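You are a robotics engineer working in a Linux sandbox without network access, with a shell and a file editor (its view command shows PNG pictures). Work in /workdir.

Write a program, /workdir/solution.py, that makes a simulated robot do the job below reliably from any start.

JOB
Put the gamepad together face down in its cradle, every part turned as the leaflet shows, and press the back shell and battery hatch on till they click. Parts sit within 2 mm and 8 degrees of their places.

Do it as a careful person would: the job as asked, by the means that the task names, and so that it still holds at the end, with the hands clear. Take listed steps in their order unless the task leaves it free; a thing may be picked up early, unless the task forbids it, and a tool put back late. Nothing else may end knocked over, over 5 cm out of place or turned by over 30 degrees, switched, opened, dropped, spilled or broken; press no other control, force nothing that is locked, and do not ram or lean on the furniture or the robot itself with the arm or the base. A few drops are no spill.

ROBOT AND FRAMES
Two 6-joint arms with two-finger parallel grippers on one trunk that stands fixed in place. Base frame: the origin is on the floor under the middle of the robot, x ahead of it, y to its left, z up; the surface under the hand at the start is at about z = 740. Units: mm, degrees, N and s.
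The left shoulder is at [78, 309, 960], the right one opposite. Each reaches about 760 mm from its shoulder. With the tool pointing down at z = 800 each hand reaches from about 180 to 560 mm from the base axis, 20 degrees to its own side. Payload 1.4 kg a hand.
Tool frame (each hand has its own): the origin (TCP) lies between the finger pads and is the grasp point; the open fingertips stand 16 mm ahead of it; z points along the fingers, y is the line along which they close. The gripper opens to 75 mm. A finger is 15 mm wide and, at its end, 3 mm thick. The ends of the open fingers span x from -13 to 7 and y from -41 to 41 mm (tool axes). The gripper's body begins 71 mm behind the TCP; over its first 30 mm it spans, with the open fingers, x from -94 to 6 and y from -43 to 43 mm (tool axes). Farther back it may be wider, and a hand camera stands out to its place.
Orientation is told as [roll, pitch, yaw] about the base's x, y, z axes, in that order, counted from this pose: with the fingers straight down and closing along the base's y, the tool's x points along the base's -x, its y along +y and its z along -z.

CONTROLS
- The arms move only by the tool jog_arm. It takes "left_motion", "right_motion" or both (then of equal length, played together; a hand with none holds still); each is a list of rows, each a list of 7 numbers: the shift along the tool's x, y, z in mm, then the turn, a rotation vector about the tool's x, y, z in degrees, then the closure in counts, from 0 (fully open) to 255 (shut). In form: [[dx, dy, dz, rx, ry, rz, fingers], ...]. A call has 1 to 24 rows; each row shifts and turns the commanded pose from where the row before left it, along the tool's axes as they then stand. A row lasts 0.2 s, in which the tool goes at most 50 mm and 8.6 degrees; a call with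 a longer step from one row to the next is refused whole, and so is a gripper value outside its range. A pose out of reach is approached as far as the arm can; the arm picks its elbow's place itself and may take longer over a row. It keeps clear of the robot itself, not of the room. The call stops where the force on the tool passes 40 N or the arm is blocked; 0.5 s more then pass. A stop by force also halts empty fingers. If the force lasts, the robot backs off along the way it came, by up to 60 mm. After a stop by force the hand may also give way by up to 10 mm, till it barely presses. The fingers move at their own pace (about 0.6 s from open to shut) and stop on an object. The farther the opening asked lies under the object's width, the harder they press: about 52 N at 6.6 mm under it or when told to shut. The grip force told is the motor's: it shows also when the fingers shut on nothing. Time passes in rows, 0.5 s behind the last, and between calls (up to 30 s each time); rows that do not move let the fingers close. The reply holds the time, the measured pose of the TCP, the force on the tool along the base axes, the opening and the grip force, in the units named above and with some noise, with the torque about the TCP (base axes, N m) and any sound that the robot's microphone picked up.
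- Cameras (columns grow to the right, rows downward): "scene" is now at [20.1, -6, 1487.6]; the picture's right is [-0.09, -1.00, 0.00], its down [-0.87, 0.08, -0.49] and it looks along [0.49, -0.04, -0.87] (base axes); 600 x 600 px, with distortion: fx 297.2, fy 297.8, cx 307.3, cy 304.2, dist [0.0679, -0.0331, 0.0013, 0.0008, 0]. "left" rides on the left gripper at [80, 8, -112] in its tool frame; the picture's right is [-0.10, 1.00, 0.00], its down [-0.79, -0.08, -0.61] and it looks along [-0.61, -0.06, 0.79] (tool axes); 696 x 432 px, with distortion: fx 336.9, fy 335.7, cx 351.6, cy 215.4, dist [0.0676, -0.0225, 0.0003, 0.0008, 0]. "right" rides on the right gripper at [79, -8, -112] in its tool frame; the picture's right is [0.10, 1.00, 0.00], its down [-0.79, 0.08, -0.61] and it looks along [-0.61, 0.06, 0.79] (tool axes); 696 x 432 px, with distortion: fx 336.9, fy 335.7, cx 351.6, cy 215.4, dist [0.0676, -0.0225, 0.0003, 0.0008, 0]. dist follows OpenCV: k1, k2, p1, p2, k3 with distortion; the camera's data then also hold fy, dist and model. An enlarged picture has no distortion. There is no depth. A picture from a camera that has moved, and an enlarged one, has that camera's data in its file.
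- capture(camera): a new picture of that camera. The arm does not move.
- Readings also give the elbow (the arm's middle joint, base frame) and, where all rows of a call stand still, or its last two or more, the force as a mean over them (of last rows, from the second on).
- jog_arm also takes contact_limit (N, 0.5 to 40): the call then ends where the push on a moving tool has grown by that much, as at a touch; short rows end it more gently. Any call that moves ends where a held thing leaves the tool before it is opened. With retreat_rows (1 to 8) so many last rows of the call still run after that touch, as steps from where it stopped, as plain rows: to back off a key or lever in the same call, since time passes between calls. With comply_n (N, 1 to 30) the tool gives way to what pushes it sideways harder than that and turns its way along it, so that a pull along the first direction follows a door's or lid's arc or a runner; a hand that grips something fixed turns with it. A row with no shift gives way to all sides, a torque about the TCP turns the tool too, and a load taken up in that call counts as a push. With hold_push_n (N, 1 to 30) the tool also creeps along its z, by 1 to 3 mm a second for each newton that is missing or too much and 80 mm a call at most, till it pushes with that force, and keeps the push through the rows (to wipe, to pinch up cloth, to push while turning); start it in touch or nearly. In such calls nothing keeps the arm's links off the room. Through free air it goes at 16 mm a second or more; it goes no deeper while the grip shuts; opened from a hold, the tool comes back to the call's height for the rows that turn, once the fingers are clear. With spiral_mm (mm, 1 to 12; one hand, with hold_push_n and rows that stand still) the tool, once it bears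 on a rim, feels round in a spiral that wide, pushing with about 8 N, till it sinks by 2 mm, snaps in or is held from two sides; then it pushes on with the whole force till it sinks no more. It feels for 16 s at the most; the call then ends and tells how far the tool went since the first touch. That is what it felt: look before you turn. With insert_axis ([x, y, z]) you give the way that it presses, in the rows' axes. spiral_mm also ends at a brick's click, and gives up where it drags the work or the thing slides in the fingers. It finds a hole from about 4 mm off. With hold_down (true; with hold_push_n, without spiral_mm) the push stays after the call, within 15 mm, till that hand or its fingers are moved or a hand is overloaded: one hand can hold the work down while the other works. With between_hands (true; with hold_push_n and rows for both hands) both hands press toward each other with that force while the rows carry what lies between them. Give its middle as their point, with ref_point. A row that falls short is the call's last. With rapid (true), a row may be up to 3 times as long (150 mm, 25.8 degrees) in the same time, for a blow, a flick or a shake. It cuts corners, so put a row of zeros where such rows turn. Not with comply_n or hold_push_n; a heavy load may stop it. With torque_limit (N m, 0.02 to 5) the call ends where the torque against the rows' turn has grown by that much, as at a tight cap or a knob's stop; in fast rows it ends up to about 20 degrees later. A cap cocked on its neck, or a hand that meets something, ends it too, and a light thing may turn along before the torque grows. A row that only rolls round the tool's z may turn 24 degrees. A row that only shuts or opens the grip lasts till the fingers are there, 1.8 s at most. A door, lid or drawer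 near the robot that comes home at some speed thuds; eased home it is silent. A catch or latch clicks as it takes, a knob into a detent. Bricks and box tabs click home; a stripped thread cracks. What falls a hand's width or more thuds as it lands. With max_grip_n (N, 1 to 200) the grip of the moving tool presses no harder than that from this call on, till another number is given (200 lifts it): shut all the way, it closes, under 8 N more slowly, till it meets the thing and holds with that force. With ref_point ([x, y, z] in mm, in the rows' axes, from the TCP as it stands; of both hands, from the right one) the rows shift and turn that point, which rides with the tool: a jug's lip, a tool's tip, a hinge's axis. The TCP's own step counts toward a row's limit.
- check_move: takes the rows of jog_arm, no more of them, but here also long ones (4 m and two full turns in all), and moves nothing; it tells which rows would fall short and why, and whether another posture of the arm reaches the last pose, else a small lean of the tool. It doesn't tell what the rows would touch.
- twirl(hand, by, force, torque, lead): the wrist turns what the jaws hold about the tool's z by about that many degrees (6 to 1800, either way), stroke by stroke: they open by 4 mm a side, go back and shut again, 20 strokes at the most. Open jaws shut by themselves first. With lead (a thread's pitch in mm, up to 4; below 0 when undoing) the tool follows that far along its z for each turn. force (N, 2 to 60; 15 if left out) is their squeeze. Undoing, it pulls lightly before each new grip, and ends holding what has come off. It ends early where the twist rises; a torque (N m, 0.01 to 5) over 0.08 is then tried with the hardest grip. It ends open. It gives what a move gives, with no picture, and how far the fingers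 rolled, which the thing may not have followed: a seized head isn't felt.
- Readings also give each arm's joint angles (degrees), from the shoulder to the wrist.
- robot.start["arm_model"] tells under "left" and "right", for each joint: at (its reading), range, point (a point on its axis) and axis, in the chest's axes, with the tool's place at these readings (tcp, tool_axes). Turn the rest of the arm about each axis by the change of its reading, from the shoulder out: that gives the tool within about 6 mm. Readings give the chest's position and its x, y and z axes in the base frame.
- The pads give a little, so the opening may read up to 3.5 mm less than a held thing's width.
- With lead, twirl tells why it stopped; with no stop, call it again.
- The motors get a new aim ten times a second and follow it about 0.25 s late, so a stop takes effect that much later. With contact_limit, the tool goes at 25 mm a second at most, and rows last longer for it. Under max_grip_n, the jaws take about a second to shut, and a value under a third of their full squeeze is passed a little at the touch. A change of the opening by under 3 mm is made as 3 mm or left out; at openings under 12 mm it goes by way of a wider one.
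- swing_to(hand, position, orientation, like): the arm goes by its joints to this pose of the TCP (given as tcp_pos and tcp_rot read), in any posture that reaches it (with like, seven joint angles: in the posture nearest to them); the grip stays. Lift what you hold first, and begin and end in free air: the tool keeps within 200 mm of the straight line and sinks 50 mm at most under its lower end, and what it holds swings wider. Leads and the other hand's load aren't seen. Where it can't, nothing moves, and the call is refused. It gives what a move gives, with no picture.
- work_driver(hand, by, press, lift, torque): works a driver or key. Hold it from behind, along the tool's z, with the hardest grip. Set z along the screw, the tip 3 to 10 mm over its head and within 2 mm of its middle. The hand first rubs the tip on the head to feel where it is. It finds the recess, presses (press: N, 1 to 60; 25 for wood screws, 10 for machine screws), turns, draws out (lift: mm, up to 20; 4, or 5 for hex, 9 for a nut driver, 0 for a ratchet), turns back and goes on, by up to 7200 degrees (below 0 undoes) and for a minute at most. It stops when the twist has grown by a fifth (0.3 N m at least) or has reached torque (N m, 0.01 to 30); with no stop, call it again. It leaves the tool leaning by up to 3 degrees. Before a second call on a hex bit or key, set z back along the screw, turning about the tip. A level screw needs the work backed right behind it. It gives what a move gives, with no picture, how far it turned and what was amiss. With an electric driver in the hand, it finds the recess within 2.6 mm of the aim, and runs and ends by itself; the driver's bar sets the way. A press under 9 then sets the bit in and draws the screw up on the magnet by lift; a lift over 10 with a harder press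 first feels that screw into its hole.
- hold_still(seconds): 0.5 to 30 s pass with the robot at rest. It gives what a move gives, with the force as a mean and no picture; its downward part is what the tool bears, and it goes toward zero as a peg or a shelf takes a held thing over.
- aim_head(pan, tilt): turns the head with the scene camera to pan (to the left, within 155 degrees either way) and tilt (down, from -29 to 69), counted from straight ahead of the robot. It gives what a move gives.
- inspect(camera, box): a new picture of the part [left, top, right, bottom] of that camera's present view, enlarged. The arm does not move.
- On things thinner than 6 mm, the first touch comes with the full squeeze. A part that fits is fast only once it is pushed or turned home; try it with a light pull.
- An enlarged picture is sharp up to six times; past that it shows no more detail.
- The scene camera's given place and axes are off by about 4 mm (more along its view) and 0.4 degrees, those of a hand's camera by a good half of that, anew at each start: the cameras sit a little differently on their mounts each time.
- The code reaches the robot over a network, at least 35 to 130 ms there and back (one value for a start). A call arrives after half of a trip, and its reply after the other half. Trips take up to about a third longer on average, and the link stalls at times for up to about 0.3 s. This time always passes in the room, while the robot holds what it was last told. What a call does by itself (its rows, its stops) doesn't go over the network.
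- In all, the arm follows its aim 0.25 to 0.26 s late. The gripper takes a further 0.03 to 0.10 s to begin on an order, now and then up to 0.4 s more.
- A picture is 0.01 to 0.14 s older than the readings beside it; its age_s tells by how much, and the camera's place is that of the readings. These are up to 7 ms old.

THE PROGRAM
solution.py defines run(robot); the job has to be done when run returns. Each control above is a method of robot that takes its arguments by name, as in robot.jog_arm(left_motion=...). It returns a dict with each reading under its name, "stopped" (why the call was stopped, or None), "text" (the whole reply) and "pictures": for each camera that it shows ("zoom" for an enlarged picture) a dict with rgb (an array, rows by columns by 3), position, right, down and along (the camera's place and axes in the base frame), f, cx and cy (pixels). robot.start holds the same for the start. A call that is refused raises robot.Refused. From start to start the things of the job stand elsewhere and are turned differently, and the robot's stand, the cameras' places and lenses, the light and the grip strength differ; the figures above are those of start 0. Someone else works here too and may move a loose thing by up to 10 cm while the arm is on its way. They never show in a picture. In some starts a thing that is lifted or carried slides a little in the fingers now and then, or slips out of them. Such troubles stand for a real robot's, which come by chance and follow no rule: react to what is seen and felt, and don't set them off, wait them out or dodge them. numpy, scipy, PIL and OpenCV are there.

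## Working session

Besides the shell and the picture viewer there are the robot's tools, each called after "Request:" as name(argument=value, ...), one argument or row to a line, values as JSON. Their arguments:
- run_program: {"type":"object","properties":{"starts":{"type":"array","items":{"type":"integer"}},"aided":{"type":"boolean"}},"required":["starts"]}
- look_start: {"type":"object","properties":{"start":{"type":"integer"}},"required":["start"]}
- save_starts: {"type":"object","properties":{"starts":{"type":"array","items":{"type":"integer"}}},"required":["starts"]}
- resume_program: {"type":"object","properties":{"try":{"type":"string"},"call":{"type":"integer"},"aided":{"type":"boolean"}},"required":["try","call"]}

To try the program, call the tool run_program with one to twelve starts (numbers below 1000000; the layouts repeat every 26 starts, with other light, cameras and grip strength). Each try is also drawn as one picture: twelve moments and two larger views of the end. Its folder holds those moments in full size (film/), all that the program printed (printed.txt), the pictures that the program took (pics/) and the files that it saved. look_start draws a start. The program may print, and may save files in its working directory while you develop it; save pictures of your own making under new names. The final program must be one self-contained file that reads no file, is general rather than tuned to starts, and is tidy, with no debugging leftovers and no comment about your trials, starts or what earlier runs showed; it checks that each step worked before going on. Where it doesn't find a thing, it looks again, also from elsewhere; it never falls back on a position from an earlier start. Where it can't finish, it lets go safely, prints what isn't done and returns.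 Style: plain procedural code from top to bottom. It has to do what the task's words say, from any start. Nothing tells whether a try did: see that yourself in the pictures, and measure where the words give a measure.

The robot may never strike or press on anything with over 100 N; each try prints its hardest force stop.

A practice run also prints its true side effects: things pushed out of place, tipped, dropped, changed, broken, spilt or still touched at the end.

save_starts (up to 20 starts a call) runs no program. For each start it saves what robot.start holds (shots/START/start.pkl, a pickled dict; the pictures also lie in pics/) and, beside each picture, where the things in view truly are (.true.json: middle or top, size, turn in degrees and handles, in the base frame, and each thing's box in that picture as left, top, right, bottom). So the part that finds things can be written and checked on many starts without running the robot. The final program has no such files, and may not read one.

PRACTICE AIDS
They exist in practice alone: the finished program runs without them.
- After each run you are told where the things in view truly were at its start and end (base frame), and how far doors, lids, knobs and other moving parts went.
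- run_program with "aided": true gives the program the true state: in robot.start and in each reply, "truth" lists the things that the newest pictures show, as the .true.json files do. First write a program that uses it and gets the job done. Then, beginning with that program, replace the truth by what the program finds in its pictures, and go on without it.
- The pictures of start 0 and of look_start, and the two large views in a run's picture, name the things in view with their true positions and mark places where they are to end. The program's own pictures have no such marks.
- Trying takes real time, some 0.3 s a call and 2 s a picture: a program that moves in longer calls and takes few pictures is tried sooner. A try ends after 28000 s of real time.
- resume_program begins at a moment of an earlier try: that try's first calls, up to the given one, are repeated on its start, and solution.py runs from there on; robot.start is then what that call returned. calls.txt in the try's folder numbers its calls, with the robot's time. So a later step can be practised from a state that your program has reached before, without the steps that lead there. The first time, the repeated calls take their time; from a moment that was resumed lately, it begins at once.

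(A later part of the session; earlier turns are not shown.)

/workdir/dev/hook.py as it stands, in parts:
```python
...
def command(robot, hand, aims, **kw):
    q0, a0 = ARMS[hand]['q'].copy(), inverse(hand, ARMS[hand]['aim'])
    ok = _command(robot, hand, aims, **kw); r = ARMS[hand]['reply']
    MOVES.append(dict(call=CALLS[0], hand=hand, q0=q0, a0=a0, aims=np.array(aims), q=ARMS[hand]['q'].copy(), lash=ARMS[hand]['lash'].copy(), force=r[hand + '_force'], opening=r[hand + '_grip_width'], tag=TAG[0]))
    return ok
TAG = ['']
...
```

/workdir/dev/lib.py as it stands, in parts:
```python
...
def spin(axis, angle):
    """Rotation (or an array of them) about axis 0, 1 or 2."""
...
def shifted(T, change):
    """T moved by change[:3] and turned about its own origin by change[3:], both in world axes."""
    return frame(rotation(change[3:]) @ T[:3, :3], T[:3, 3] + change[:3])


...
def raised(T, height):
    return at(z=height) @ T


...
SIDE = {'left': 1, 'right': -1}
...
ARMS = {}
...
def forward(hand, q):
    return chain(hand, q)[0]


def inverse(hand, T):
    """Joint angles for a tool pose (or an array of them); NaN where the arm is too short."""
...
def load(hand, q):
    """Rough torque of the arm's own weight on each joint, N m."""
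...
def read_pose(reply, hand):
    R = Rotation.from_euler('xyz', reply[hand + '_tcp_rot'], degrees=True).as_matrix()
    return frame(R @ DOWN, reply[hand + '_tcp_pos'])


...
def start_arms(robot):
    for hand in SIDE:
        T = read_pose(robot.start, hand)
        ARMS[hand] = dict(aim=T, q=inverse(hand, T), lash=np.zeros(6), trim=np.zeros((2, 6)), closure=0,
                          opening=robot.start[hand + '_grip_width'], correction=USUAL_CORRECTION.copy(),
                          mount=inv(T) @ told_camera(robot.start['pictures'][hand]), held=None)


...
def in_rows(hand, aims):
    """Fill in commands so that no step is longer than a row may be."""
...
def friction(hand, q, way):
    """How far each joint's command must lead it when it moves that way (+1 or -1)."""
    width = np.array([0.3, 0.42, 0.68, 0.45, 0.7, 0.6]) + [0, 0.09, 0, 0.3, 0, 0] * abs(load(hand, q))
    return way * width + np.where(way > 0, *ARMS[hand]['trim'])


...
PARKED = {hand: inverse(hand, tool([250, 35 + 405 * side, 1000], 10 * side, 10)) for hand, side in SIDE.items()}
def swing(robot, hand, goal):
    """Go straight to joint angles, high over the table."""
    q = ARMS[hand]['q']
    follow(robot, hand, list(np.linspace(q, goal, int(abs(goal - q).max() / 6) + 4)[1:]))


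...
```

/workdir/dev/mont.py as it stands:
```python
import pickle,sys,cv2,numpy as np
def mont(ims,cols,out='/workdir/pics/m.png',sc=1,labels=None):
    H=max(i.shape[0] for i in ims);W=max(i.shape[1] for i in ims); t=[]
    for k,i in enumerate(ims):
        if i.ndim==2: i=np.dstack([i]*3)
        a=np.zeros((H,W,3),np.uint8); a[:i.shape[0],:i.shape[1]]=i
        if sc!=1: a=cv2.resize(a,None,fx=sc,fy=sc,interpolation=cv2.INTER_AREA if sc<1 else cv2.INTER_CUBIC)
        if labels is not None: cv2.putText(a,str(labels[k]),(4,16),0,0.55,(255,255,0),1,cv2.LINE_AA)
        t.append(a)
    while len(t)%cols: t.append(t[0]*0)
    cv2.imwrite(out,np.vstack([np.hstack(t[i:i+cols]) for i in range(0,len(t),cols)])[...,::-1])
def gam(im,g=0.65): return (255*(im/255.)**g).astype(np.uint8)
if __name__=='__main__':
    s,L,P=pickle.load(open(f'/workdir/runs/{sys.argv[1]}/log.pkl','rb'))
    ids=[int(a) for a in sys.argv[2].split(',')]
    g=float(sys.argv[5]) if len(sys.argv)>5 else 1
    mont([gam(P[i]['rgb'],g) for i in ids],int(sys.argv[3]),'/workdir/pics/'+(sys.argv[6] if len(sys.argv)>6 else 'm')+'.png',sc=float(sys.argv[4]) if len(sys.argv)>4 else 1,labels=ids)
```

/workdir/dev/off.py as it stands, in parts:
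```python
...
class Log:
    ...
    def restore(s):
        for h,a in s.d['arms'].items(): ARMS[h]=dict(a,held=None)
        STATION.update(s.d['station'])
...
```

```bash
cd /workdir; cat src/l_handle.py dev/r1.py dev/r2.py dev/hook.py dev/off.py dev/build.sh
```

```text
# ---------------------------------------------------------------- looking at parts with a hand's camera

def surroundings(part=None):
    """The models and poses of everything that may hide a part."""
    bodies = [(FIXTURES, STATION['cradle']), (SHELL, STATION['shell'])]
    bodies += [(other['kind']['model'], STATION['shell'] @ other['pose']) for other in PLACED]
    return bodies + [(other['kind']['model'], other['pose']) for other in LOOSE if other is not part]


def forget(part):
    LOOSE[:] = [other for other in LOOSE if other is not part]


def lookout(part, turn):
    """A hand, and a pose for it that gives its camera a steep view of a part."""
    point, radius = part['pose'][:3, 3], part['kind']['model']['radius']
    heights, options = widened(obstacle_map(part), 15) + 8, []
    for hand, pitch, farther in itertools.product(SIDE, range(-5, 50, 5), (0, 25, 50)):
        bearing = np.degrees(np.arctan2(point[1] - 300 * SIDE[hand], point[0] - 60))
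        for share in (1, 0.5, 0):
            T = viewpoint(point, bearing + turn * share, pitch, 180 + 1.2 * radius + farther, 15 + radius / 14)
            q = joints_for(hand, T)
            if leeway(q) > 8:
                at_work = abs(PARKED[hand] - ARMS[hand]['q']).max() > 5
                cost = pitch + farther / 3 + abs(turn) * (1 - share) - 12 * at_work - SIDE[hand] * point[1] / 15
                options.append((-cost - 3 * max(clearance(hand, T, heights)[0], 0), (hand, T)))
    if not options:
        raise Failure(f'the {part["name"]} is out of reach')
    return ranked(options)[0][1]


def examine(robot, hand, part, doubt, any_way_up=True):
    """Find a loose part, up to `doubt` mm from where it is thought to be. Tells whether it is there."""
    kind, point = part['kind'], part['pose'][:3, 3]
    view = snap(robot, hand, point, kind['model']['radius'] + doubt)
    poses = [part['pose']] + [lying(kind, R, view, point) for R in kind['lies'] if any_way_up]
    score, T = recognise(kind, view, poses, doubt, 3, surroundings(part))
    note('examine', part['name'], view=view, items=[(kind['model'], T)], score=score, off=offset(T, part['pose']), T=T, up=T[2, :3])
    if score > 0.3:
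        part['pose'] = T
    return score > 0.3


def find(robot, name, seat):
    """A loose part of this kind, seen from close by."""
    for _ in range(6):
        parts = [part for part in LOOSE if part['name'] == name]
        if parts:
            part = min(parts, key=lambda p: norm(p['pose'][:3, 3] - seat[:3, 3]) - 1000 * p.get('handled', 0))
            for turn in (0, 45):
                hand, T = lookout(part, turn)
                visit(robot, hand, T, part)
                if ARMS[hand]['opening'] < 70:
                    set_fingers(robot, hand, 75)
                if examine(robot, hand, part, 14):
                    return part
            MISTAKEN.append((name, part['pose'][:3, 3]))
        survey(robot, {step for step, _ in STEPS[len(PLACED):]})
    raise Failure(f'no {name} was found')


def locate_held(view, hand, others=()):
    """Measure how the held part sits in the fingers. Gives the score of the match."""
    part, T = ARMS[hand]['held'], tool_pose(hand)
    kind, expected = part['kind'], T @ part['in_hand']
    factor = reduction(kind['model'], pixels_per_mm(view, expected[:3, 3]))
    small, pinch = reduced(view, factor), at(*carry(T, PINCH))
    prior = belief(1.5, 0.6, 1.5, 2, 5, 2, axes=T[:3, :3])
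    turned = [pinch @ frame(rotation(angle * T[:3, 1])) @ inv(pinch) @ expected for angle in (0, -10, 10, -22, 22)]
    starts = [expected] + [slide(kind['model'], P, small, 6, others)[0] for P in turned]
    results = ranked(judge(kind, P, small, prior, others) for P in starts)
    results = [judge(kind, P, view, prior, others, (2 * factor + 1, factor + 2, 2.5)) for _, P in results[:2]]
    results.append(judge(kind, expected, view, prior, others, (2 * factor + 1, factor + 2, 2.5)))
    score, P = ranked((score - 0.005 * norm(offset(P, expected)[:3]), P) for score, P in results)[0]
    note('held', view=view, items=[(kind['model'], P)], score=score, off=offset(inv(T) @ P, part['in_hand']), at=(inv(T) @ P)[:3, 3])
    if score > 0.22:
        part['in_hand'] = inv(T) @ P
    return score


def locate_base(view, doubt, others):
    """Refine the pose of the front shell, on the back shell once that is on."""
    model, local, hiding = SHELL, at(), [(part['kind']['model'], STATION['shell'] @ part['pose']) for part in PLACED]
    for k, part in enumerate(PLACED):
        if part['name'] == 'back shell':
            model, local, hiding = part['kind']['model'], part['pose'], hiding[k + 1:]
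    expected = T = STATION['shell'] @ local
    prior, others = belief(doubt, doubt, doubt, 0.25, 0.25, 0.3), hiding + others
    scale = pixels_per_mm(view, T[:3, 3])
    if doubt > 1:
        T, _ = slide(model, T, view, 2.5 * doubt, others, max(1, round(scale / 3)))
    T, support, _ = fit(model, T, [view], prior, others, (max(0.8 * scale, 4), 4, 2.5), expected)
    note('base', view=view, items=[(model, T)], support=support, off=offset(T, expected), total=offset(T @ inv(local), STATION['cradle']))
    if support > 0.25:
        STATION['shell'] = T @ inv(local)


# ---------------------------------------------------------------- picking and placing

def pick(robot, part, seat):
    """Grip a part and lift it. Gives the hand, and whether the grasp suits the seat."""
    kind = part['kind']
    for look in range(4):
        hand, grasp, width, direct = plan(part, seat)
        change = offset(raised(grasp, HOVER), tool_pose(hand))
        if look and norm(change[:3]) < 10 and norm(change[3:]) < 17:
            break
        visit(robot, hand, raised(grasp, HOVER), part)
        set_fingers(robot, hand, 75)
        if not examine(robot, hand, part, 7, False):
            raise Failure(f'the {part["name"]} is not where it was')
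    else:
        raise Failure(f'no grasp of the {part["name"]} was settled on')
    arm, weights = ARMS[hand], np.array([1, 1, 0.7, 0.1, 0.1, 0.1])
    set_fingers(robot, hand, gap_for(width, 6))
    glide(robot, hand, [raised(grasp, 22), raised(grasp, 15)], 8)
    settle(robot, hand, raised(grasp, 14), PINCH, weights * [1, 1, 0.3, 1, 1, 1], 0.7)
    glide(robot, hand, [raised(grasp, 4), grasp], 4, learn=False)
    settle(robot, hand, grasp, PINCH, weights, 0.9)
    view = snap(robot, hand, part['pose'][:3, 3], kind['model']['radius'] + 5)
    note('before closing', view=view, items=[(kind['model'], part['pose'])])
    in_hand = inv(tool_pose(hand)) @ part['pose']
    in_hand[1, 3] = (inv(grasp) @ part['pose'])[1, 3]
    set_fingers(robot, hand, 0, max_grip_n=kind['force'])
    note('closed', arm['opening'], width, force=arm['reply'][hand + '_grip_force'])
    part.update(in_hand=in_hand, width=width, handled=1)
    if not width - 4.5 < arm['opening'] < width + 2.5:
        let_go(robot, hand, part)
        raise Failure(f'the fingers did not close on the {part["name"]}')
    forget(part)
    arm['held'] = part
    rise(robot, hand, HOVER)
    check_held(robot, hand)
    return hand, direct


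def check_held(robot, hand):
    part = ARMS[hand]['held']
    view = snap(robot, hand, (tool_pose(hand) @ part['in_hand'])[:3, 3], part['kind']['model']['radius'] + 5)
    if ARMS[hand]['opening'] < part['width'] - 5 or locate_held(view, hand) < 0.15:
        raise Failure(f'the {part["name"]} is not in the fingers')


def let_go(robot, hand, part):
    """Open the fingers just enough, and take them straight up."""
    arm = ARMS[hand]
    if arm['held']:
        part['pose'], arm['held'] = tool_pose(hand) @ part['in_hand'], None
        LOOSE.append(part)
    set_fingers(robot, hand, gap_for(max(part['width'], arm['opening']), 3.5), rows=2)
    rise(robot, hand, HOVER)
    set_fingers(robot, hand, 75)


def put_down(robot, hand, seat):
    """Lay the held part on the mat so that it can be gripped better."""
    part = ARMS[hand]['held']
    poses, rests, _ = stopovers(part, seat)
    cost, pose, lift = best_place(hand, poses, rests.clip(0, 100), (-10, -5, 0, 5, 10), 3)
    if np.isinf(cost):
        raise Failure(f'there is no place to put the {part["name"]} down')
    lift = max(lift, MAT + 0.3 - carry(pose, part['kind']['skin'])[:, 2].min())
    note('put down', cost=cost, pose=pose, lift=lift)
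    visit(robot, hand, raised(pose, lift + 15) @ inv(part['in_hand']))
    check_held(robot, hand)
    lift = max(lift, 0)
    glide(robot, hand, [raised(pose, lift + k) @ inv(part['in_hand']) for k in (4, 0)], 5, learn=False)
    let_go(robot, hand, part)


def observe(robot, hand, seat, doubt):
    """Measure the held part and the shell in one picture. Gives how far the part is from its place."""
    part = ARMS[hand]['held']
    model, T = part['kind']['model'], tool_pose(hand) @ part['in_hand']
    view = snap(robot, hand, [T[:3, 3], (STATION['shell'] @ seat)[:3, 3]], max(model['radius'] + 6, 22))
    locate_base(view, doubt, [(model, T)])
    if ARMS[hand]['opening'] < part['width'] - 5 or locate_held(view, hand, surroundings()[1:]) < 0.15:
        raise Failure(f'the {part["name"]} is not in the fingers')
    error = offset(tool_pose(hand) @ part['in_hand'], STATION['shell'] @ seat)
    note('observed', error)
    return error


def insert(robot, hand, seat):
    """Lower the held part into its place, given in the shell's frame, and let it go."""
    part = ARMS[hand]['held']
    kind = part['kind']
    cost, pose, lift = best_place(hand, (STATION['shell'] @ seat)[None], 0, (0,), kind['drop'] + 2)
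    note('insert', part['name'], cost=cost, lift=lift)
    if np.isinf(cost):
        return False
    seat, lever = inv(STATION['shell']) @ pose, np.radians(kind['lever'])
    weights = np.array([1, 1, 0.3, 0.1 + lever / 3, 0.1 + lever / 3, 0.02 + lever])
    tip = np.array([0, 0, kind['skin'][:, 2].min()])

    def goal(height):
        return raised(STATION['shell'] @ seat, height) @ inv(part['in_hand'])

    def steer(height, tolerance):
        settle(robot, hand, goal(height), carry(part['in_hand'], inv(seat)[:3, :3] @ tip), weights, tolerance)

    visit(robot, hand, goal(kind['entry'] + 12))
    observe(robot, hand, seat, 2)
    for _ in range(3):
        glide(robot, hand, [goal(kind['entry'] + 8), goal(kind['entry'] + 3.5)], 4)
        observe(robot, hand, seat, 0.5)
        steer(kind['entry'] + 1.5, 0.4)
        observe(robot, hand, seat, 0.4)
        steer(kind['entry'] + 1, 0.45)
        glide(robot, hand, [goal(lift)], 2, learn=False)
        error = observe(robot, hand, seat, 0.4)
        if error[2] < max(lift + 1.5, kind['entry'] - 2.5):
            break
        rise(robot, hand, 8)
    else:
        return False
    let_go(robot, hand, part)
    return True


def check_seat(robot, hand, part, seat):
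    kind = part['kind']
    view = snap(robot, hand, (STATION['shell'] @ seat)[:3, 3], max(kind['model']['radius'] + 8, 22))
    locate_base(view, 1.1, [(kind['model'], STATION['shell'] @ seat)])
    places = STATION['shell'] @ seat @ kind['symmetries']
    place = min(places, key=lambda P: norm(offset(P, part['pose'])[3:]))
    score, T = recognise(kind, view, [place, raised(place, 4)], 5, 1, surroundings(part))
    note('SEAT', part['name'], view=view, items=[(kind['model'], T)], score=score, off=offset(T, place))
    return True


def fit_part(robot, name, seat):
    for _ in range(5):
        STATION['shell'] = STATION['cradle']
        part = find(robot, name, STATION['shell'] @ seat)
        hand, direct = pick(robot, part, STATION['shell'] @ seat)
        if direct and insert(robot, hand, seat):
            if check_seat(robot, hand, part, seat):
                forget(part)
                PLACED.append(dict(part, pose=seat))
                return
        else:
            put_down(robot, hand, STATION['shell'] @ seat)
    raise Failure(f'the {name} could not be fitted')


def run(robot):
    start_arms(robot)
    for hand in SIDE: swing(robot, hand, PARKED[hand])
    note('shell', find_shell(robot), STATION['cradle'])
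    for hand in SIDE:
        calibrate(robot, hand)
        swing(robot, hand, PARKED[hand])
    survey(robot, KINDS)
    for name, seat in STEPS[:8]:
        note('STEP', name)
        try: fit_part(robot, name, seat)
        except Failure as why:
            note('FAILED', why); print('FAILED', name, why)
            for hand in SIDE:
                if ARMS[hand]['held']: return
            PLACED.append(dict(name=name, kind=KINDS[name], pose=seat))
    for hand in SIDE: park(robot, hand)
    note('final', view=snap(robot, 'scene', STATION['cradle'][:3, 3], 90))
def run(robot):
    start_arms(robot); rng=np.random.default_rng(1)
    for hand in SIDE: swing(robot, hand, PARKED[hand])
    find_shell(robot)
    for hand in SIDE:
        calibrate(robot, hand)
        p=carry(STATION['cradle'],[0,40*SIDE[hand],45]); bearing=np.degrees(np.arctan2(p[1]-300*SIDE[hand],p[0]-60))
        for pitch in range(0,40,5):
            T=tool(p,bearing+20,pitch)
            if leeway(joints_for(hand,T))>25: break
        travel(robot,hand,T); base=exact_joints(hand,T); W=friction(hand,base,np.ones(6))
        go=lambda *a: command(robot,hand,[base+x for x in a])
        def pic(): snap(robot,hand,carry(STATION['cradle'],[0,30*SIDE[hand],0]),30)
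        TAG[0]='init'; go(-2*W-1,-2*W-1); go(0*W,0*W)
        TAG[0]='stairs'
        for k in list(range(1,11))+list(range(9,-21,-1)): go(0.1*k+0*W)
        TAG[0]='direct'; x=-2+0*W
        for k in range(45):
            way=rng.choice([-1,1],6); way=np.where(x>1.5,-1,np.where(x<-1.5,1,way)); step=rng.choice([0.1,0.2,0.3,0.5,0.8,1.3],6); n=(1,2,4)[k%3]
            q=ARMS[hand]['q']-base; x=q+way*(W+step)
            go(*[q+way*(W+step*(i+1)/n) for i in range(n)],x)
        TAG[0]='pulse'
        for k in range(30):
            q=ARMS[hand]['q']-base; way=np.where(q>0.5,-1,np.where(q<-0.5,1,rng.choice([-1,1],6)))
            go(q,q,q+way*(W+rng.uniform(0,0.9,6)),q+way*W*0.5,q+way*W*0.5)
        for j,d in ((0,0.12),(4,0.25),(3,0.2)):
            TAG[0]='init'; go(-2*W-.5,-2*W-.5); go(0*W,0*W); TAG[0]=f'joint{j}'; pic()
            for k in list(range(-1,-12,-1))+list(range(-10,1)): go(d*k*np.eye(6)[j]); pic()
        TAG[0]=''; park(robot,hand)
# ---- development hook
import pickle, time, traceback
np.set_printoptions(precision=2, suppress=True, linewidth=220)
LOGF = open('notes.txt', 'w'); VIEWS = []; T0 = time.time(); NOTES = []; CALLS = [0]
def plain(view):
    v = {k: view[k] for k in ('camera', 'pose', 'f', 'size', 'centre', 'q', 'lash', 'opening', 'n', 'tool', 'call') if k in view}
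    return v
def fmt(v):
    if isinstance(v, np.ndarray) and v.shape == (4, 4): return fmt(np.r_[v[:3, 3], rotvec(v[:3, :3])])
    if isinstance(v, np.ndarray): return '[' + ' '.join(f'{x:.2f}'.rstrip('0').rstrip('.') for x in v.ravel()) + ']'
    if isinstance(v, (float, np.floating)): return f'{v:.2f}'
    return str(v)
def note(*words, view=None, items=(), **kw):
    names = {id(m): n for n, m in MODEL_NAMES().items()}
    if view is not None and 'n' in view: NOTES.append((view['n'], words, [(names.get(id(m)), T) for m, T in items]))
    print(f"c{CALLS[0]}", *map(fmt, words), *([f"#{view['n']}"] if view is not None and 'n' in view else []), *[f'{k}={fmt(v)}' for k, v in kw.items()], flush=True, file=LOGF)
def MODEL_NAMES():
    out = {'shell': SHELL, 'holes': SHELL_HOLES}
    for n, k in globals().get('KINDS', {}).items(): out[n] = k['model']
    return out
_snap = snap
def snap(robot, camera, *a, **kw):
    view = _snap(robot, camera, *a, **kw); view['n'] = len(VIEWS); view['call'] = CALLS[0]
    if camera in SIDE: view['tool'] = tool_pose(camera)
    VIEWS.append(plain(view)); return view
MOVES = []
_command = command
def command(robot, hand, aims, **kw):
    q0, a0 = ARMS[hand]['q'].copy(), inverse(hand, ARMS[hand]['aim'])
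    ok = _command(robot, hand, aims, **kw); r = ARMS[hand]['reply']
    MOVES.append(dict(call=CALLS[0], hand=hand, q0=q0, a0=a0, aims=np.array(aims), q=ARMS[hand]['q'].copy(), lash=ARMS[hand]['lash'].copy(), force=r[hand + '_force'], opening=r[hand + '_grip_width'], tag=TAG[0]))
    return ok
TAG = ['']
class Counted:
    def __init__(self, robot): self._r = robot; self.start = robot.start; self.Refused = robot.Refused; self.truth = []; self.log = []
    def __getattr__(self, name):
        def call(**kw):
            r = getattr(self._r, name)(**kw); CALLS[0] += 1
            if 'truth' in r: self.truth.append((CALLS[0], r['truth']))
            if r.get('stopped') or 'out of reach' in r.get('text', ''): note('STOPPED', r['stopped'], [l for l in r['text'].split('\n') if not l.startswith(('left_', 'right_', 'chest', 'head', 't:')) and 'allow a turn' not in l])
            elif name != 'inspect':
                extra = [l for l in r['text'].split('\n') if not l.startswith(('left_', 'right_', 'chest', 'head', 't:')) and 'allow a turn' not in l]
                if extra: note('TEXT', extra)
            return r
        return call
_run = run
def run(robot):
    robot = Counted(robot)
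    try: _run(robot)
    except Exception: traceback.print_exc(file=__import__('sys').stdout)
    finally:
        print('real', round(time.time() - T0), 'cpu', round(time.process_time()))
        pickle.dump(dict(moves=MOVES, views=VIEWS, notes=NOTES, truth=robot.truth, arms={h: {k: v for k, v in a.items() if k not in ('reply', 'held')} for h, a in ARMS.items()},
                         station={k: v for k, v in STATION.items() if isinstance(v, np.ndarray) and v.size < 100}), open('log.pkl', 'wb'))
import os; os.environ['OMP_NUM_THREADS']=os.environ['OPENBLAS_NUM_THREADS']='1'
import lib, pickle, glob, json, sys, time
from lib import *
from mont import mont, gam
np.set_printoptions(precision=2,suppress=True,linewidth=220)
for f in glob.glob('/workdir/pics/m*.png'): os.remove(f) if time.time()-os.path.getmtime(f)>45 else 0
def rundir(run): return run if run.startswith('/') else glob.glob(f'/workdir/runs/{run}*')[0]
class Log:
    def __init__(s,run):
        s.dir=rundir(run); s.d=pickle.load(open(s.dir+'/log.pkl','rb')); s.views=s.d['views']; s.notes=s.d['notes']; s.files=sorted(glob.glob(s.dir+'/pics/*_zoom.png'),key=lambda f:int(os.path.basename(f).split('_')[0]))
    def __getitem__(s,n):
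        v=dict(s.views[n]); v['rgb']=cv2.imread(s.files[n])[...,::-1].copy()
        v['blockers']=[(gripper(v['opening']),v['tool'])] if 'tool' in v else []
        return v
    def items(s,n):
        M={'shell':SHELL,'holes':SHELL_HOLES,**{k:v['model'] for k,v in getattr(lib,'KINDS',{}).items()}}
        return [(M[name],T) for m,w,its in s.notes if m==n for name,T in its if name in M]
    def restore(s):
        for h,a in s.d['arms'].items(): ARMS[h]=dict(a,held=None)
        STATION.update(s.d['station'])
def draw(view,items,g=0.7,others=(),im=None):
    im=gam(view['rgb'],g) if im is None else im; cols=[(255,0,0),(0,255,255),(255,255,0),(255,0,255)]
    for k,(M,T) in enumerate(items):
        P,D=edge_points(M,T,view,others,gap=4,most=1200)
        if len(P):
            for u,v in project(view,carry(T,P)): cv2.circle(im,(int(round(u*16)),int(round(v*16))),8,cols[k%4],-1,cv2.LINE_AA,4)
    return im
def p6(T): return np.r_[T[:3,3],rotvec(T[:3,:3])]
def ortho(view,T,z,xr,yr,s=5,g=0.6,grid=10):
    """x up, y left"""
    xs=np.arange(xr[1],xr[0],-1/s); ys=np.arange(yr[1],yr[0],-1/s); Y,X=np.meshgrid(ys,xs)
    uv=project(view,carry(T,np.c_[X.ravel(),Y.ravel(),np.full(X.size,z)])).reshape(*X.shape,2).astype(np.float32)
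    im=gam(cv2.remap(view['rgb'],uv,None,cv2.INTER_CUBIC),g)
    for x in range(int(np.ceil(xr[0]/grid))*grid,xr[1],grid):
        for y in range(int(np.ceil(yr[0]/grid))*grid,yr[1],grid):
            cv2.drawMarker(im,(int((yr[1]-y)*s),int((xr[1]-x)*s)),(255,0,0) if x and y else (0,255,255),cv2.MARKER_CROSS,5)
    return im
if __name__=='__main__':
    L=Log(sys.argv[1]); ids=[]
    for a in sys.argv[2].split(','): ids+=list(range(int(a.split('-')[0]),int(a.split('-')[-1])+1))
    cols=int(sys.argv[3]) if len(sys.argv)>3 else 3; sc=float(sys.argv[4]) if len(sys.argv)>4 else 0.66
    mont([draw(L[i],L.items(i) if len(sys.argv)<=5 else []) for i in ids],cols,sc=sc,labels=ids)
#!/bin/bash
# usage: build.sh [extra.py]  -> solution.py with development hook ; lib.py for offline use
cd /workdir
(echo "import os; os.environ['OMP_NUM_THREADS']=os.environ['OPENBLAS_NUM_THREADS']='1'"; cat src/*.py $1 dev/hook.py) > solution.py
(cat src/*.py; echo "def note(*a,**k): pass") > dev/lib.py
python3 -c "import ast;ast.parse(open('solution.py').read())"
```

```bash
cd /workdir; python3 - <<'E'
s=open('dev/r2.py').read()
s=s.replace("go=lambda *a: command(robot,hand,[base+x for x in a])","go=lambda *a: command(robot,hand,in_rows(hand,[base+x for x in a]))")
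open('dev/r2.py','w').write(s)
E
dev/build.sh dev/r2.py; ls runs; ls runs/015*; ls runs/015*/film
```

```text
002_start1
003_start0
004_start1
004_start10
004_start11
004_start12
004_start2
004_start3
004_start4
004_start5
004_start6
004_start7
004_start8
004_start9
005_start0
006_start0
007_start0
008_start0
008_start1
008_start2
009_start0
010_start0
011_start0
012_start0
012_start2
013_start1
014_start0
014_start10
014_start11
014_start12
014_start2
014_start3
014_start4
014_start5
014_start6
014_start7
014_start8
014_start9
015_start2
016_start0
016_start2
calls.txt
film
film.png
log.pkl
notes.txt
pics
printed.txt
solution.py
00_0s.png
01_27s.png
02_51s.png
03_78s.png
04_111s.png
05_137s.png
06_187s.png
07_237s.png
08_296s.png
09_372s.png
10_464s.png
11_561s.png
```

Request:
run_program(
  starts=[0,2],
)

```text
start 0: the program ran to its end; ended at 502 s after 566 calls; force stops 0; side effects: none; picture: runs/017_start0/film.png
truly, at the start (base frame, mm): pad button middle [373.0, 71.0, 757.0], turned -142.0 degrees; pad button middle [369.0, 248.0, 757.0], turned 126.0 degrees; pad button middle [615.0, 226.0, 757.0], turned 110.0 degrees; home button middle [534.0, -22.0, 757.0], turned 8.0 degrees; pad button middle [505.0, 213.0, 757.0], turned -83.0 degrees; large contact pad middle [550.0, 195.0, 759.0], turned -82.0 degrees; shoulder button middle [637.0, 255.0, 756.0], turned -3.0 degrees; rumble motor middle [397.0, -165.0, 758.0], turned -80.0 degrees; menu button middle [434.0, 247.0, 757.0], turned 6.0 degrees; large contact pad middle [550.0, 125.0, 759.0], turned -102.0 degrees; shoulder button middle [603.0, 88.0, 756.0], turned 79.0 degrees; rumble motor middle [377.0, -230.0, 758.0], turned -138.0 degrees; direction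 pad middle [510.0, 254.0, 757.0], turned 42.0 degrees; small contact pad middle [615.0, 165.0, 759.0], turned -98.0 degrees; gamepad circuit board middle [600.0, -65.0, 760.0], turned -86.0 degrees; penlight cell middle [444.0, -201.0, 760.0], turned 96.0 degrees
truly, at the end (base frame, mm): pad button middle [373.0, 71.0, 757.0], turned -142.0 degrees; pad button middle [369.0, 248.0, 757.0], turned 126.0 degrees; pad button middle [615.0, 226.0, 757.0], turned 110.0 degrees; home button middle [534.0, -22.0, 757.0], turned 8.0 degrees; pad button middle [505.0, 213.0, 757.0], turned -83.0 degrees; menu button middle [679.0, 92.0, 747.0], turned 84.0 degrees; large contact pad middle [550.0, 195.0, 759.0], turned -82.0 degrees; shoulder button middle [637.0, 255.0, 756.0], turned -3.0 degrees; rumble motor middle [397.0, -165.0, 758.0], turned -80.0 degrees; menu button middle [434.0, 247.0, 757.0], turned 6.0 degrees; large contact pad middle [550.0, 125.0, 759.0], turned -102.0 degrees; shoulder button middle [603.0, 88.0, 756.0], turned 79.0 degrees; rumble motor middle [377.0, -230.0, 758.0], turned -138.0 degrees; direction pad middle [510.0, 254.0, 757.0], turned 42.0 degrees; small contact pad middle [615.0, 165.0, 759.0], turned -98.0 degrees; gamepad circuit board middle [600.0, -65.0, 760.0], turned -86.0 degrees
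real 555 cpu 20

start 2: the program ran to its end; ended at 529 s after 566 calls; force stops 0; side effects: none; picture: runs/017_start2/film.png
truly, at the start (base frame, mm): pad button middle [243.0, 246.0, 747.0], turned 119.0 degrees; pad button middle [282.0, 138.0, 757.0], turned 91.0 degrees; pad button middle [406.0, 256.0, 757.0], turned -1.0 degrees; home button middle [464.0, 154.0, 757.0], turned 130.0 degrees; pad button middle [430.0, 122.0, 757.0], turned 1.0 degrees; menu button middle [312.0, 352.0, 757.0], turned 51.0 degrees; large contact pad middle [450.0, 295.0, 759.0], turned -82.0 degrees; shoulder button middle [442.0, 26.0, 756.0], turned 80.0 degrees; rumble motor middle [273.0, -152.0, 758.0], turned 5.0 degrees; menu button middle [457.0, 351.0, 757.0], turned -67.0 degrees; large contact pad middle [450.0, 225.0, 759.0], turned -102.0 degrees; shoulder button middle [495.0, 204.0, 756.0], turned 83.0 degrees; rumble motor middle [472.0, -148.0, 758.0], turned 105.0 degrees; direction pad middle [395.0, 338.0, 757.0], turned 22.0 degrees; small contact pad middle [515.0, 265.0, 759.0], turned -98.0 degrees; gamepad circuit board middle [500.0, 35.0, 760.0], turned -86.0 degrees
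truly, at the end (base frame, mm): pad button middle [243.0, 246.0, 747.0], turned 119.0 degrees; pad button middle [282.0, 138.0, 757.0], turned 91.0 degrees; pad button middle [406.0, 256.0, 757.0], turned -1.0 degrees; home button middle [464.0, 154.0, 757.0], turned 130.0 degrees; pad button middle [430.0, 122.0, 757.0], turned 1.0 degrees; menu button middle [312.0, 352.0, 757.0], turned 51.0 degrees; large contact pad middle [450.0, 295.0, 759.0], turned -82.0 degrees; shoulder button middle [442.0, 26.0, 756.0], turned 80.0 degrees; rumble motor middle [273.0, -152.0, 758.0], turned 5.0 degrees; menu button middle [457.0, 351.0, 757.0], turned -67.0 degrees; large contact pad middle [450.0, 225.0, 759.0], turned -102.0 degrees; shoulder button middle [495.0, 204.0, 756.0], turned 83.0 degrees; rumble motor middle [472.0, -148.0, 758.0], turned 105.0 degrees; direction pad middle [395.0, 338.0, 757.0], turned 22.0 degrees; small contact pad middle [515.0, 265.0, 759.0], turned -98.0 degrees; gamepad circuit board middle [500.0, 35.0, 760.0], turned -86.0 degrees
real 533 cpu 18
```

View /workdir/start0/pics/000_scene.png

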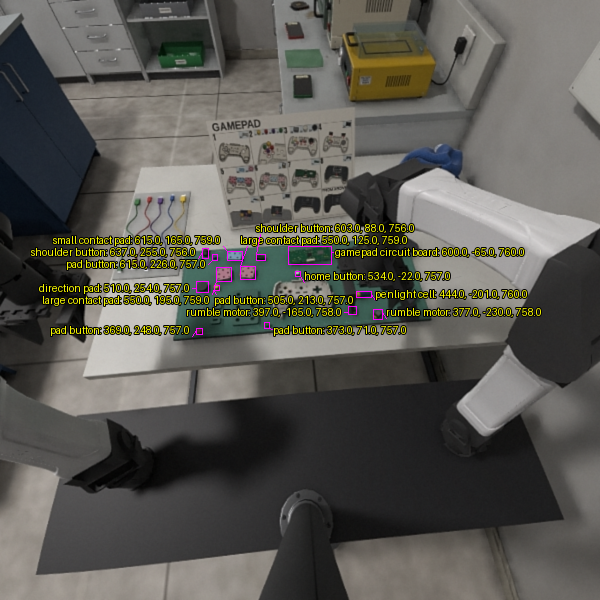

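```bash
cd /workdir/dev; cat > an10.py <<'E'
from off import *
for run in ('017_start0','017_start2'):
    L=Log(run); M=L.d['moves']
    for hand in SIDE:
        S=[m for m in M if m['tag']=='stairs' and m['hand']==hand]
        base=S[0]['aims'][-1]-0.1
        print(run,hand,'base',base,'W',friction(hand,base,np.ones(6)) if ARMS else (L.restore(),friction(hand,base,np.ones(6))), 'load',load(hand,base))
        if run.endswith('0'):
          for m in S[::2]: print('  ',(m['aims'][-1]-base)[0].round(2),m['q']-base, m['force'])
E
python3 an10.py
```

```text
017_start0 left base [-34.9   59.93  52.97  55.15  87.5  -23.03] W (None, array([0.34, 1.45, 0.79, 0.52, 0.72, 0.61])) load [ 0.   12.67  5.3   0.27  0.01  0.  ]
   0.1 [-0.33 -1.39 -0.26 -0.61 -0.48 -0.26] [-0.9, 0.4, 1.8]
   0.3 [-0.08 -1.15 -0.06 -0.28 -0.22 -0.19] [-2.5, 1.6, 1.4]
   0.5 [ 0.02 -0.9   0.67  0.03 -0.16 -0.11] [-3.9, 1.8, 2.5]
   0.7 [ 0.15 -0.75  0.55  0.33 -0.12  0.38] [-4.4, 2.5, 1.7]
   0.9 [ 0.46 -0.21  0.82  0.8   0.24  0.48] [-5.7, 4.2, 1.7]
   0.9 [ 0.61 -0.19  0.84  0.84  0.28  0.52] [-5.2, 3.2, 1.3]
   0.7 [ 0.54 -0.02  0.37  1.28  0.22  0.45] [-1.3, 1.0, 1.3]
   0.5 [ 0.46 -0.07 -0.4   1.25  0.17  0.43] [-3.7, 3.3, 0.9]
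   0.3 [ 0.41 -0.16 -0.18  0.99  0.22  0.39] [-7.4, 4.7, 0.0]
   0.1 [ 0.3  -0.25 -0.32  0.91  0.19  0.4 ] [-9.7, 7.7, -1.2]
   -0.1 [ 0.26 -0.2  -0.79  0.69  0.14  0.41] [-1.3, 2.3, 0.1]
   -0.3 [ 0.13 -0.09 -1.05  0.61  0.12  0.31] [2.0, -1.0, 0.1]
   -0.5 [-0.02 -0.09 -1.05  0.06  0.13  0.01] [5.3, -2.1, 1.0]
   -0.7 [-0.18 -0.16 -0.92 -0.11  0.1  -0.33] [-0.3, 1.9, -0.2]
   -0.9 [-0.42 -0.2  -0.99 -0.28 -0.05 -0.43] [-4.0, 3.6, -1.1]
   -1.1 [-0.61 -0.27 -1.24 -0.4  -0.32 -0.66] [-1.4, 1.9, -1.4]
   -1.3 [-0.76 -0.25 -1.48 -0.71 -0.37 -0.76] [2.9, -1.8, -1.2]
   -1.5 [-1.13 -0.31 -1.81 -0.77 -0.92 -1.15] [-0.3, 1.9, -0.4]
   -1.7 [-1.31 -0.27 -2.   -0.78 -1.07 -1.41] [-0.8, 1.9, -1.4]
   -1.9 [-1.48 -0.46 -2.11 -1.68 -1.12 -1.43] [9.2, -6.3, -0.6]
017_start0 right base [ 31.82  57.68  57.29  57.87  90.25 -16.4 ] W [0.32 1.43 0.78 0.48 0.71 0.78] load [ 0.   12.34  5.15  0.15 -0.01  0.  ]
   0.1 [-0.33 -1.19  0.04  0.08 -0.67 -0.45] [2.4, 0.6, 1.9]
   0.3 [-0.11 -1.22  0.3  -0.05 -0.28 -0.14] [-3.3, -2.5, 1.8]
   0.5 [-0.01 -0.83  0.22  0.14 -0.22 -0.06] [-1.5, -2.8, 1.6]
   0.7 [ 0.23 -0.82  0.64  0.19 -0.08 -0.04] [1.5, 0.1, 2.0]
   0.9 [ 0.53 -0.42  0.7   0.57  0.32  0.33] [-2.4, -2.2, 2.2]
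   0.9 [ 0.63 -0.36  0.93  0.66  0.43  0.32] [-3.4, -3.7, 1.4]
   0.7 [ 0.58 -0.33  0.9   0.89  0.39  0.36] [-9.4, -6.0, 0.3]
   0.5 [ 0.52 -0.13  0.41  0.96  0.44  0.41] [-0.1, -0.3, 0.4]
   0.3 [ 0.41 -0.27  0.67  0.45  0.33  0.41] [-1.6, -1.1, 0.5]
   0.1 [ 0.27 -0.19  0.41  0.44  0.27  0.38] [-8.4, -4.6, -0.4]
   -0.1 [ 0.24 -0.12  0.16  0.5   0.33  0.35] [-6.0, -3.1, -0.5]
   -0.3 [ 0.19 -0.19  0.17  0.27  0.25  0.32] [-5.2, -1.7, -0.7]
   -0.5 [ 0.05 -0.19 -0.48  0.16  0.31  0.1 ] [-3.5, -1.1, -1.6]
   -0.7 [-0.32 -0.19 -0.54 -0.08 -0.1   0.05] [-2.9, -1.2, -1.3]
   -0.9 [-0.47 -0.35 -0.25 -0.72 -0.2  -0.28] [-3.9, -1.2, -0.9]
   -1.1 [-0.62 -0.26 -0.72 -0.62 -0.34 -0.61] [-4.5, -0.9, -1.4]
   -1.3 [-0.86 -0.37 -0.9  -0.68 -0.59 -0.83] [-4.7, -2.3, -2.3]
   -1.5 [-1.1  -0.3  -1.38 -1.04 -0.85 -0.93] [5.4, 4.3, -1.0]
   -1.7 [-1.23 -0.4  -1.29 -1.25 -0.82 -0.95] [2.0, 1.2, -1.4]
   -1.9 [-1.42 -0.37 -1.96 -1.23 -1.19 -1.29] [-0.7, 0.5, -2.0]
017_start2 left base [-30.23  35.79  97.92  42.1   90.56 -17.78] W [0.34 1.16 0.79 0.46 0.72 0.61] load [ 0.    9.47  4.49  0.08 -0.01  0.  ]
017_start2 right base [ 48.37  57.83  58.34  62.18  87.98 -17.67] W [0.32 1.41 0.78 0.44 0.71 0.78] load [ 0.   12.19  4.99  0.01  0.01 -0.  ]
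```

```bash
cd /workdir/dev; cat > an11.py <<'E'
from off import *
L=Log('017_start0'); M=L.d['moves']; L.restore()
hand='left'
S=[m for m in M if m['tag']=='stairs' and m['hand']==hand]; base=S[0]['aims'][-1]-0.1
V={v['call']:v for v in L.views if 'q' in v}
for tag in ('joint0','joint4','joint3'):
    print(tag)
    for m in M:
        if m['tag']==tag and m['hand']==hand:
            v=V.get(m['call']+1)
            print(m['aims'][-1]-base, m['q']-base, v['q']-base if v else None)
E
python3 an11.py; cat ../runs/017_start0/pics/$(ls ../runs/017_start0/pics | grep json | tail -1); tail -3 ../runs/017_start0/calls.txt | cut -c1-400
```

```text
joint0
[-0.12  0.    0.    0.    0.    0.  ] [-0.37 -1.61 -0.35 -0.52 -0.5  -0.37] [-0.39 -1.57 -0.39 -0.53 -0.61 -0.37]
[-0.24  0.    0.    0.    0.    0.  ] [-0.4  -1.4  -0.47 -0.46 -0.56 -0.42] [-0.42 -1.41 -0.43 -0.52 -0.61 -0.39]
[-0.36  0.    0.    0.    0.    0.  ] [-0.45 -1.37 -0.51 -0.46 -0.57 -0.47] [-0.46 -1.39 -0.47 -0.49 -0.61 -0.41]
[-0.48  0.    0.    0.    0.    0.  ] [-0.5  -1.47 -0.32 -0.55 -0.56 -0.42] [-0.54 -1.51 -0.24 -0.57 -0.63 -0.44]
[-0.6  0.   0.   0.   0.   0. ] [-0.65 -1.38 -0.43 -0.49 -0.66 -0.47] [-0.66 -1.46 -0.26 -0.58 -0.67 -0.41]
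[-0.72  0.    0.    0.    0.    0.  ] [-0.7  -1.4  -0.37 -0.53 -0.65 -0.42] [-0.71 -1.43 -0.29 -0.56 -0.67 -0.42]
[-0.84  0.    0.    0.    0.    0.  ] [-0.71 -1.35 -0.13 -0.41 -0.58 -0.46] [-0.73 -1.39  0.01 -0.46 -0.6  -0.42]
[-0.96  0.    0.    0.    0.    0.  ] [-0.69 -1.35  0.14 -0.38 -0.53 -0.38] [-0.72 -1.28  0.02 -0.27 -0.58 -0.4 ]
[-1.08  0.    0.    0.    0.    0.  ] [-0.76 -1.38  0.19 -0.27 -0.57 -0.36] [-0.78 -1.28  0.01 -0.14 -0.6  -0.37]
[-1.2  0.   0.   0.   0.   0. ] [-0.8  -1.25 -0.06 -0.05 -0.54 -0.41] [-0.82 -1.31  0.05 -0.14 -0.61 -0.37]
[-1.32  0.    0.    0.    0.    0.  ] [-0.88 -1.23 -0.09 -0.04 -0.54 -0.39] [-0.89 -1.3   0.03 -0.13 -0.61 -0.38]
[-1.2  0.   0.   0.   0.   0. ] [-0.89 -1.21 -0.12 -0.02 -0.54 -0.4 ] [-0.89 -1.26 -0.01 -0.12 -0.61 -0.36]
[-1.08  0.    0.    0.    0.    0.  ] [-0.89 -1.21 -0.11 -0.04 -0.54 -0.4 ] [-0.89 -1.26 -0.02 -0.12 -0.6  -0.36]
[-0.96  0.    0.    0.    0.    0.  ] [-0.87 -1.2  -0.13 -0.04 -0.52 -0.29] [-0.9  -1.17 -0.17 -0.05 -0.61 -0.31]
[-0.84  0.    0.    0.    0.    0.  ] [-0.82 -1.17 -0.17  0.01 -0.57 -0.14] [-0.84 -1.17 -0.1  -0.11 -0.62 -0.13]
[-0.72  0.    0.    0.    0.    0.  ] [-0.67 -1.15 -0.2  -0.02 -0.49 -0.19] [-0.68 -1.23 -0.02 -0.14 -0.51 -0.14]
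[-0.6  0.   0.   0.   0.   0. ] [-0.64 -1.18 -0.13 -0.07 -0.48 -0.16] [-0.64 -1.23  0.01 -0.16 -0.48 -0.13]
[-0.48  0.    0.    0.    0.    0.  ] [-0.56 -1.28  0.1  -0.23 -0.37 -0.08] [-0.59 -1.2  -0.03 -0.14 -0.45 -0.11]
[-0.36  0.    0.    0.    0.    0.  ] [-0.52 -1.16 -0.11 -0.05 -0.35 -0.15] [-0.55 -1.15 -0.09 -0.1  -0.43 -0.08]
[-0.24  0.    0.    0.    0.    0.  ] [-0.53 -1.19  0.01 -0.01 -0.4  -0.17] [-0.57 -1.16 -0.    0.05 -0.47 -0.11]
[-0.12  0.    0.    0.    0.    0.  ] [-0.51 -1.04 -0.1   0.17 -0.39 -0.07] [-0.52 -1.12  0.06  0.1  -0.46 -0.08]
[0. 0. 0. 0. 0. 0.] [-0.36 -1.07 -0.01  0.11 -0.4  -0.13] [-0.36 -1.11  0.08  0.05 -0.46 -0.11]
joint4
[ 0.    0.    0.    0.   -0.25  0.  ] [-0.28 -1.08  0.02 -0.8  -0.62 -0.24] [-0.26 -1.09  0.04 -0.8  -0.66 -0.21]
[ 0.   0.   0.   0.  -0.5  0. ] [-0.2  -1.23  0.3  -0.59 -0.67 -0.2 ] [-0.27 -1.17  0.16 -0.41 -0.78 -0.22]
[ 0.    0.    0.    0.   -0.75  0.  ] [-0.21 -1.14  0.13 -0.38 -0.72 -0.22] [-0.26 -1.18  0.19 -0.42 -0.78 -0.21]
[ 0.  0.  0.  0. -1.  0.] [-0.19 -1.25  0.36 -0.58 -0.76 -0.2 ] [-0.26 -1.12  0.09 -0.38 -0.83 -0.21]
[ 0.    0.    0.    0.   -1.25  0.  ] [-0.18 -1.11  0.12 -0.39 -0.72 -0.19] [-0.25 -1.13  0.14 -0.4  -0.83 -0.2 ]
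[ 0.   0.   0.   0.  -1.5  0. ] [-0.23 -1.16  0.21 -0.26 -0.87 -0.25] [-0.24 -1.05  0.01 -0.1  -0.89 -0.18]
[ 0.    0.    0.    0.   -1.75  0.  ] [-0.21 -1.04  0.02  0.04 -0.88 -0.26] [-0.22 -1.05  0.04 -0.04 -0.89 -0.17]
[ 0.  0.  0.  0. -2.  0.] [-0.22 -1.15  0.23 -0.17 -1.14 -0.25] [-0.25 -1.07  0.09 -0.08 -1.17 -0.19]
[ 0.    0.    0.    0.   -2.25  0.  ] [-0.22 -1.04  0.01 -0.03 -1.46 -0.25] [-0.26 -1.12  0.2  -0.12 -1.53 -0.24]
[ 0.   0.   0.   0.  -2.5  0. ] [-0.18 -1.04  0.03 -0.05 -1.45 -0.21] [-0.24 -1.13  0.22 -0.13 -1.55 -0.23]
[ 0.    0.    0.    0.   -2.75  0.  ] [-0.17 -1.1   0.19 -0.17 -1.67 -0.2 ] [-0.2  -1.02  0.02 -0.04 -1.75 -0.16]
[ 0.   0.   0.   0.  -2.5  0. ] [-0.2  -1.05  0.08 -0.07 -1.77 -0.23] [-0.21 -1.03  0.07 -0.07 -1.76 -0.16]
[ 0.    0.    0.    0.   -2.25  0.  ] [-0.18 -1.09  0.16 -0.15 -1.67 -0.21] [-0.21 -1.    0.01 -0.06 -1.75 -0.17]
[ 0.  0.  0.  0. -2.  0.] [-0.2  -1.05  0.08 -0.11 -1.68 -0.23] [-0.23 -0.97 -0.07 -0.01 -1.75 -0.17]
[ 0.    0.    0.    0.   -1.75  0.  ] [-0.16 -0.97 -0.05  0.03 -1.63 -0.2 ] [-0.17 -1.    0.02 -0.06 -1.65 -0.15]
[ 0.   0.   0.   0.  -1.5  0. ] [-0.21 -0.95 -0.09  0.05 -1.64 -0.24] [-0.21 -0.99  0.   -0.05 -1.65 -0.18]
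[ 0.    0.    0.    0.   -1.25  0.  ] [-0.16 -0.95 -0.1   0.02 -1.54 -0.2 ] [-0.19 -0.98 -0.09  0.   -1.58 -0.18]
[ 0.  0.  0.  0. -1.  0.] [-0.15 -0.97 -0.05 -0.01 -1.54 -0.19] [-0.18 -0.98 -0.05 -0.02 -1.57 -0.17]
[ 0.    0.    0.    0.   -0.75  0.  ] [-0.21 -0.86 -0.32  0.15 -1.55 -0.24] [-0.21 -0.94 -0.12  0.02 -1.57 -0.19]
[ 0.   0.   0.   0.  -0.5  0. ] [-0.17 -1.01 -0.17  0.26 -1.28 -0.22] [-0.18 -0.95 -0.32  0.37 -1.27 -0.2 ]
[ 0.    0.    0.    0.   -0.25  0.  ] [-0.15 -1.07 -0.05  0.12 -1.09 -0.2 ] [-0.17 -0.97 -0.27  0.31 -1.19 -0.19]
[0. 0. 0. 0. 0. 0.] [-0.12 -1.   -0.14  0.26 -0.6  -0.18] [-0.16 -1.   -0.08  0.16 -0.58 -0.16]
joint3
[ 0.   0.   0.  -0.2  0.   0. ] [-0.32 -0.71 -1.49  0.26 -0.45 -0.28] [-0.34 -0.7  -1.36  0.2  -0.51 -0.2 ]
[ 0.   0.   0.  -0.4  0.   0. ] [-0.32 -0.85 -0.7   0.04 -0.45 -0.23] [-0.33 -0.81 -0.73  0.08 -0.53 -0.24]
[ 0.   0.   0.  -0.6  0.   0. ] [-0.34 -0.72 -0.63 -0.02 -0.51 -0.25] [-0.33 -0.72 -0.62 -0.01 -0.54 -0.26]
[ 0.   0.   0.  -0.8  0.   0. ] [-0.33 -0.68 -0.67 -0.01 -0.5  -0.25] [-0.33 -0.7  -0.61 -0.02 -0.54 -0.26]
[ 0.  0.  0. -1.  0.  0.] [-0.32 -0.66 -0.74  0.03 -0.5  -0.24] [-0.34 -0.68 -0.67 -0.   -0.58 -0.27]
[ 0.   0.   0.  -1.2  0.   0. ] [-0.27 -0.65 -0.69 -0.29 -0.41 -0.27] [-0.28 -0.67 -0.7  -0.32 -0.49 -0.22]
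[ 0.   0.   0.  -1.4  0.   0. ] [-0.29 -0.66 -0.66 -0.41 -0.45 -0.27] [-0.28 -0.66 -0.68 -0.38 -0.49 -0.22]
[ 0.   0.   0.  -1.6  0.   0. ] [-0.28 -0.65 -0.71 -0.71 -0.41 -0.33] [-0.3  -0.61 -0.81 -0.67 -0.47 -0.25]
[ 0.   0.   0.  -1.8  0.   0. ] [-0.28 -0.76 -0.44 -0.96 -0.45 -0.32] [-0.3  -0.63 -0.73 -0.74 -0.5  -0.25]
[ 0.  0.  0. -2.  0.  0.] [-0.24 -0.65 -0.67 -1.1  -0.34 -0.26] [-0.29 -0.71 -0.58 -1.13 -0.44 -0.27]
[ 0.   0.   0.  -2.2  0.   0. ] [-0.27 -0.68 -0.58 -1.13 -0.43 -0.28] [-0.29 -0.73 -0.49 -1.17 -0.47 -0.27]
[ 0.  0.  0. -2.  0.  0.] [-0.26 -0.61 -0.74 -1.04 -0.43 -0.28] [-0.29 -0.7  -0.57 -1.14 -0.47 -0.28]
[ 0.   0.   0.  -1.8  0.   0. ] [-0.25 -0.62 -0.66 -1.24 -0.38 -0.25] [-0.28 -0.68 -0.55 -1.28 -0.47 -0.27]
[ 0.   0.   0.  -1.6  0.   0. ] [-0.25 -0.66 -0.56 -1.3  -0.38 -0.25] [-0.25 -0.58 -0.71 -1.19 -0.42 -0.24]
[ 0.   0.   0.  -1.4  0.   0. ] [-0.22 -0.55 -0.46 -1.2  -0.34 -0.26] [-0.25 -0.55 -0.23 -1.26 -0.44 -0.25]
[ 0.   0.   0.  -1.2  0.   0. ] [-0.24 -0.63  0.02 -1.24 -0.41 -0.31] [-0.24 -0.53 -0.17 -1.13 -0.42 -0.24]
[ 0.  0.  0. -1.  0.  0.] [-0.23 -0.58 -0.1  -1.17 -0.41 -0.3 ] [-0.23 -0.52 -0.22 -1.1  -0.42 -0.24]
[ 0.   0.   0.  -0.8  0.   0. ] [-0.23 -0.61 -0.05 -1.19 -0.41 -0.31] [-0.23 -0.54 -0.18 -1.12 -0.41 -0.25]
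[ 0.   0.   0.  -0.6  0.   0. ] [-0.21 -0.6   0.02 -1.18 -0.37 -0.29] [-0.23 -0.55 -0.06 -1.1  -0.45 -0.24]
[ 0.   0.   0.  -0.4  0.   0. ] [-0.23 -0.53 -0.1  -1.   -0.4  -0.22] [-0.23 -0.57 -0.02 -1.05 -0.49 -0.23]
[ 0.   0.   0.  -0.2  0.   0. ] [-0.22 -0.69  0.23 -0.41 -0.4  -0.28] [-0.24 -0.59  0.1  -0.29 -0.46 -0.24]
[0. 0. 0. 0. 0. 0.] [-0.18 -0.61  0.03 -0.2  -0.35 -0.26] [-0.21 -0.55 -0.01 -0.21 -0.45 -0.23]
{"position": [417.5, -129.8, 914.6], "right": [-0.8051, 0.5909, -0.0514], "down": [0.3851, 0.5866, 0.7125], "along": [0.4511, 0.5539, -0.6998], "f": 1295.2, "cx": 308.7, "cy": 492.0, "age_s": 0.052}564 498.1 s jog_arm
565 498.2 s inspect
566 502.2 s jog_arm
```

```bash
cd /workdir; python3 - <<'E'
s=open('dev/hook.py').read()
s=s.replace("force=r[hand + '_force'],","force=r[hand + '_force'], moment=r[hand + '_moment'], joints=r[hand + '_joint angles'], t=r['t'], aim=ARMS[hand]['aim'].copy(), pose=read_pose(r, hand),")
open('dev/hook.py','w').write(s)
E
cat > dev/r3.py <<'E'
def run(robot):
    start_arms(robot); rng=np.random.default_rng(1)
    for hand in SIDE: swing(robot, hand, PARKED[hand])
    hand='left'
    for base in (np.array([-35,55,55,55,88,-20.]),np.array([-30,33,98,42,90,-18.])):
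        base=inverse(hand,raised(forward(hand,base),20))
        swing(robot,hand,base); T0=forward(hand,base); R=spin(2,base[0])
        def go(*cs): command(robot,hand,[inverse(hand,shifted(T0,np.r_[R@c[:3],R@c[3:]])) for c in cs])
        E=np.eye(6)
        TAG[0]='still'
        for k in range(6): go(0*E[0],0*E[0])
        for j,d in ((0,0.2),(2,0.3),(4,0.05)):
            TAG[0]=f'axis{j}'
            for k in list(range(1,13))+list(range(11,-13,-1))+list(range(-11,1)): go(k*d*E[j],k*d*E[j],k*d*E[j])
E
dev/build.sh dev/r3.py
```

```text
(no output)
```

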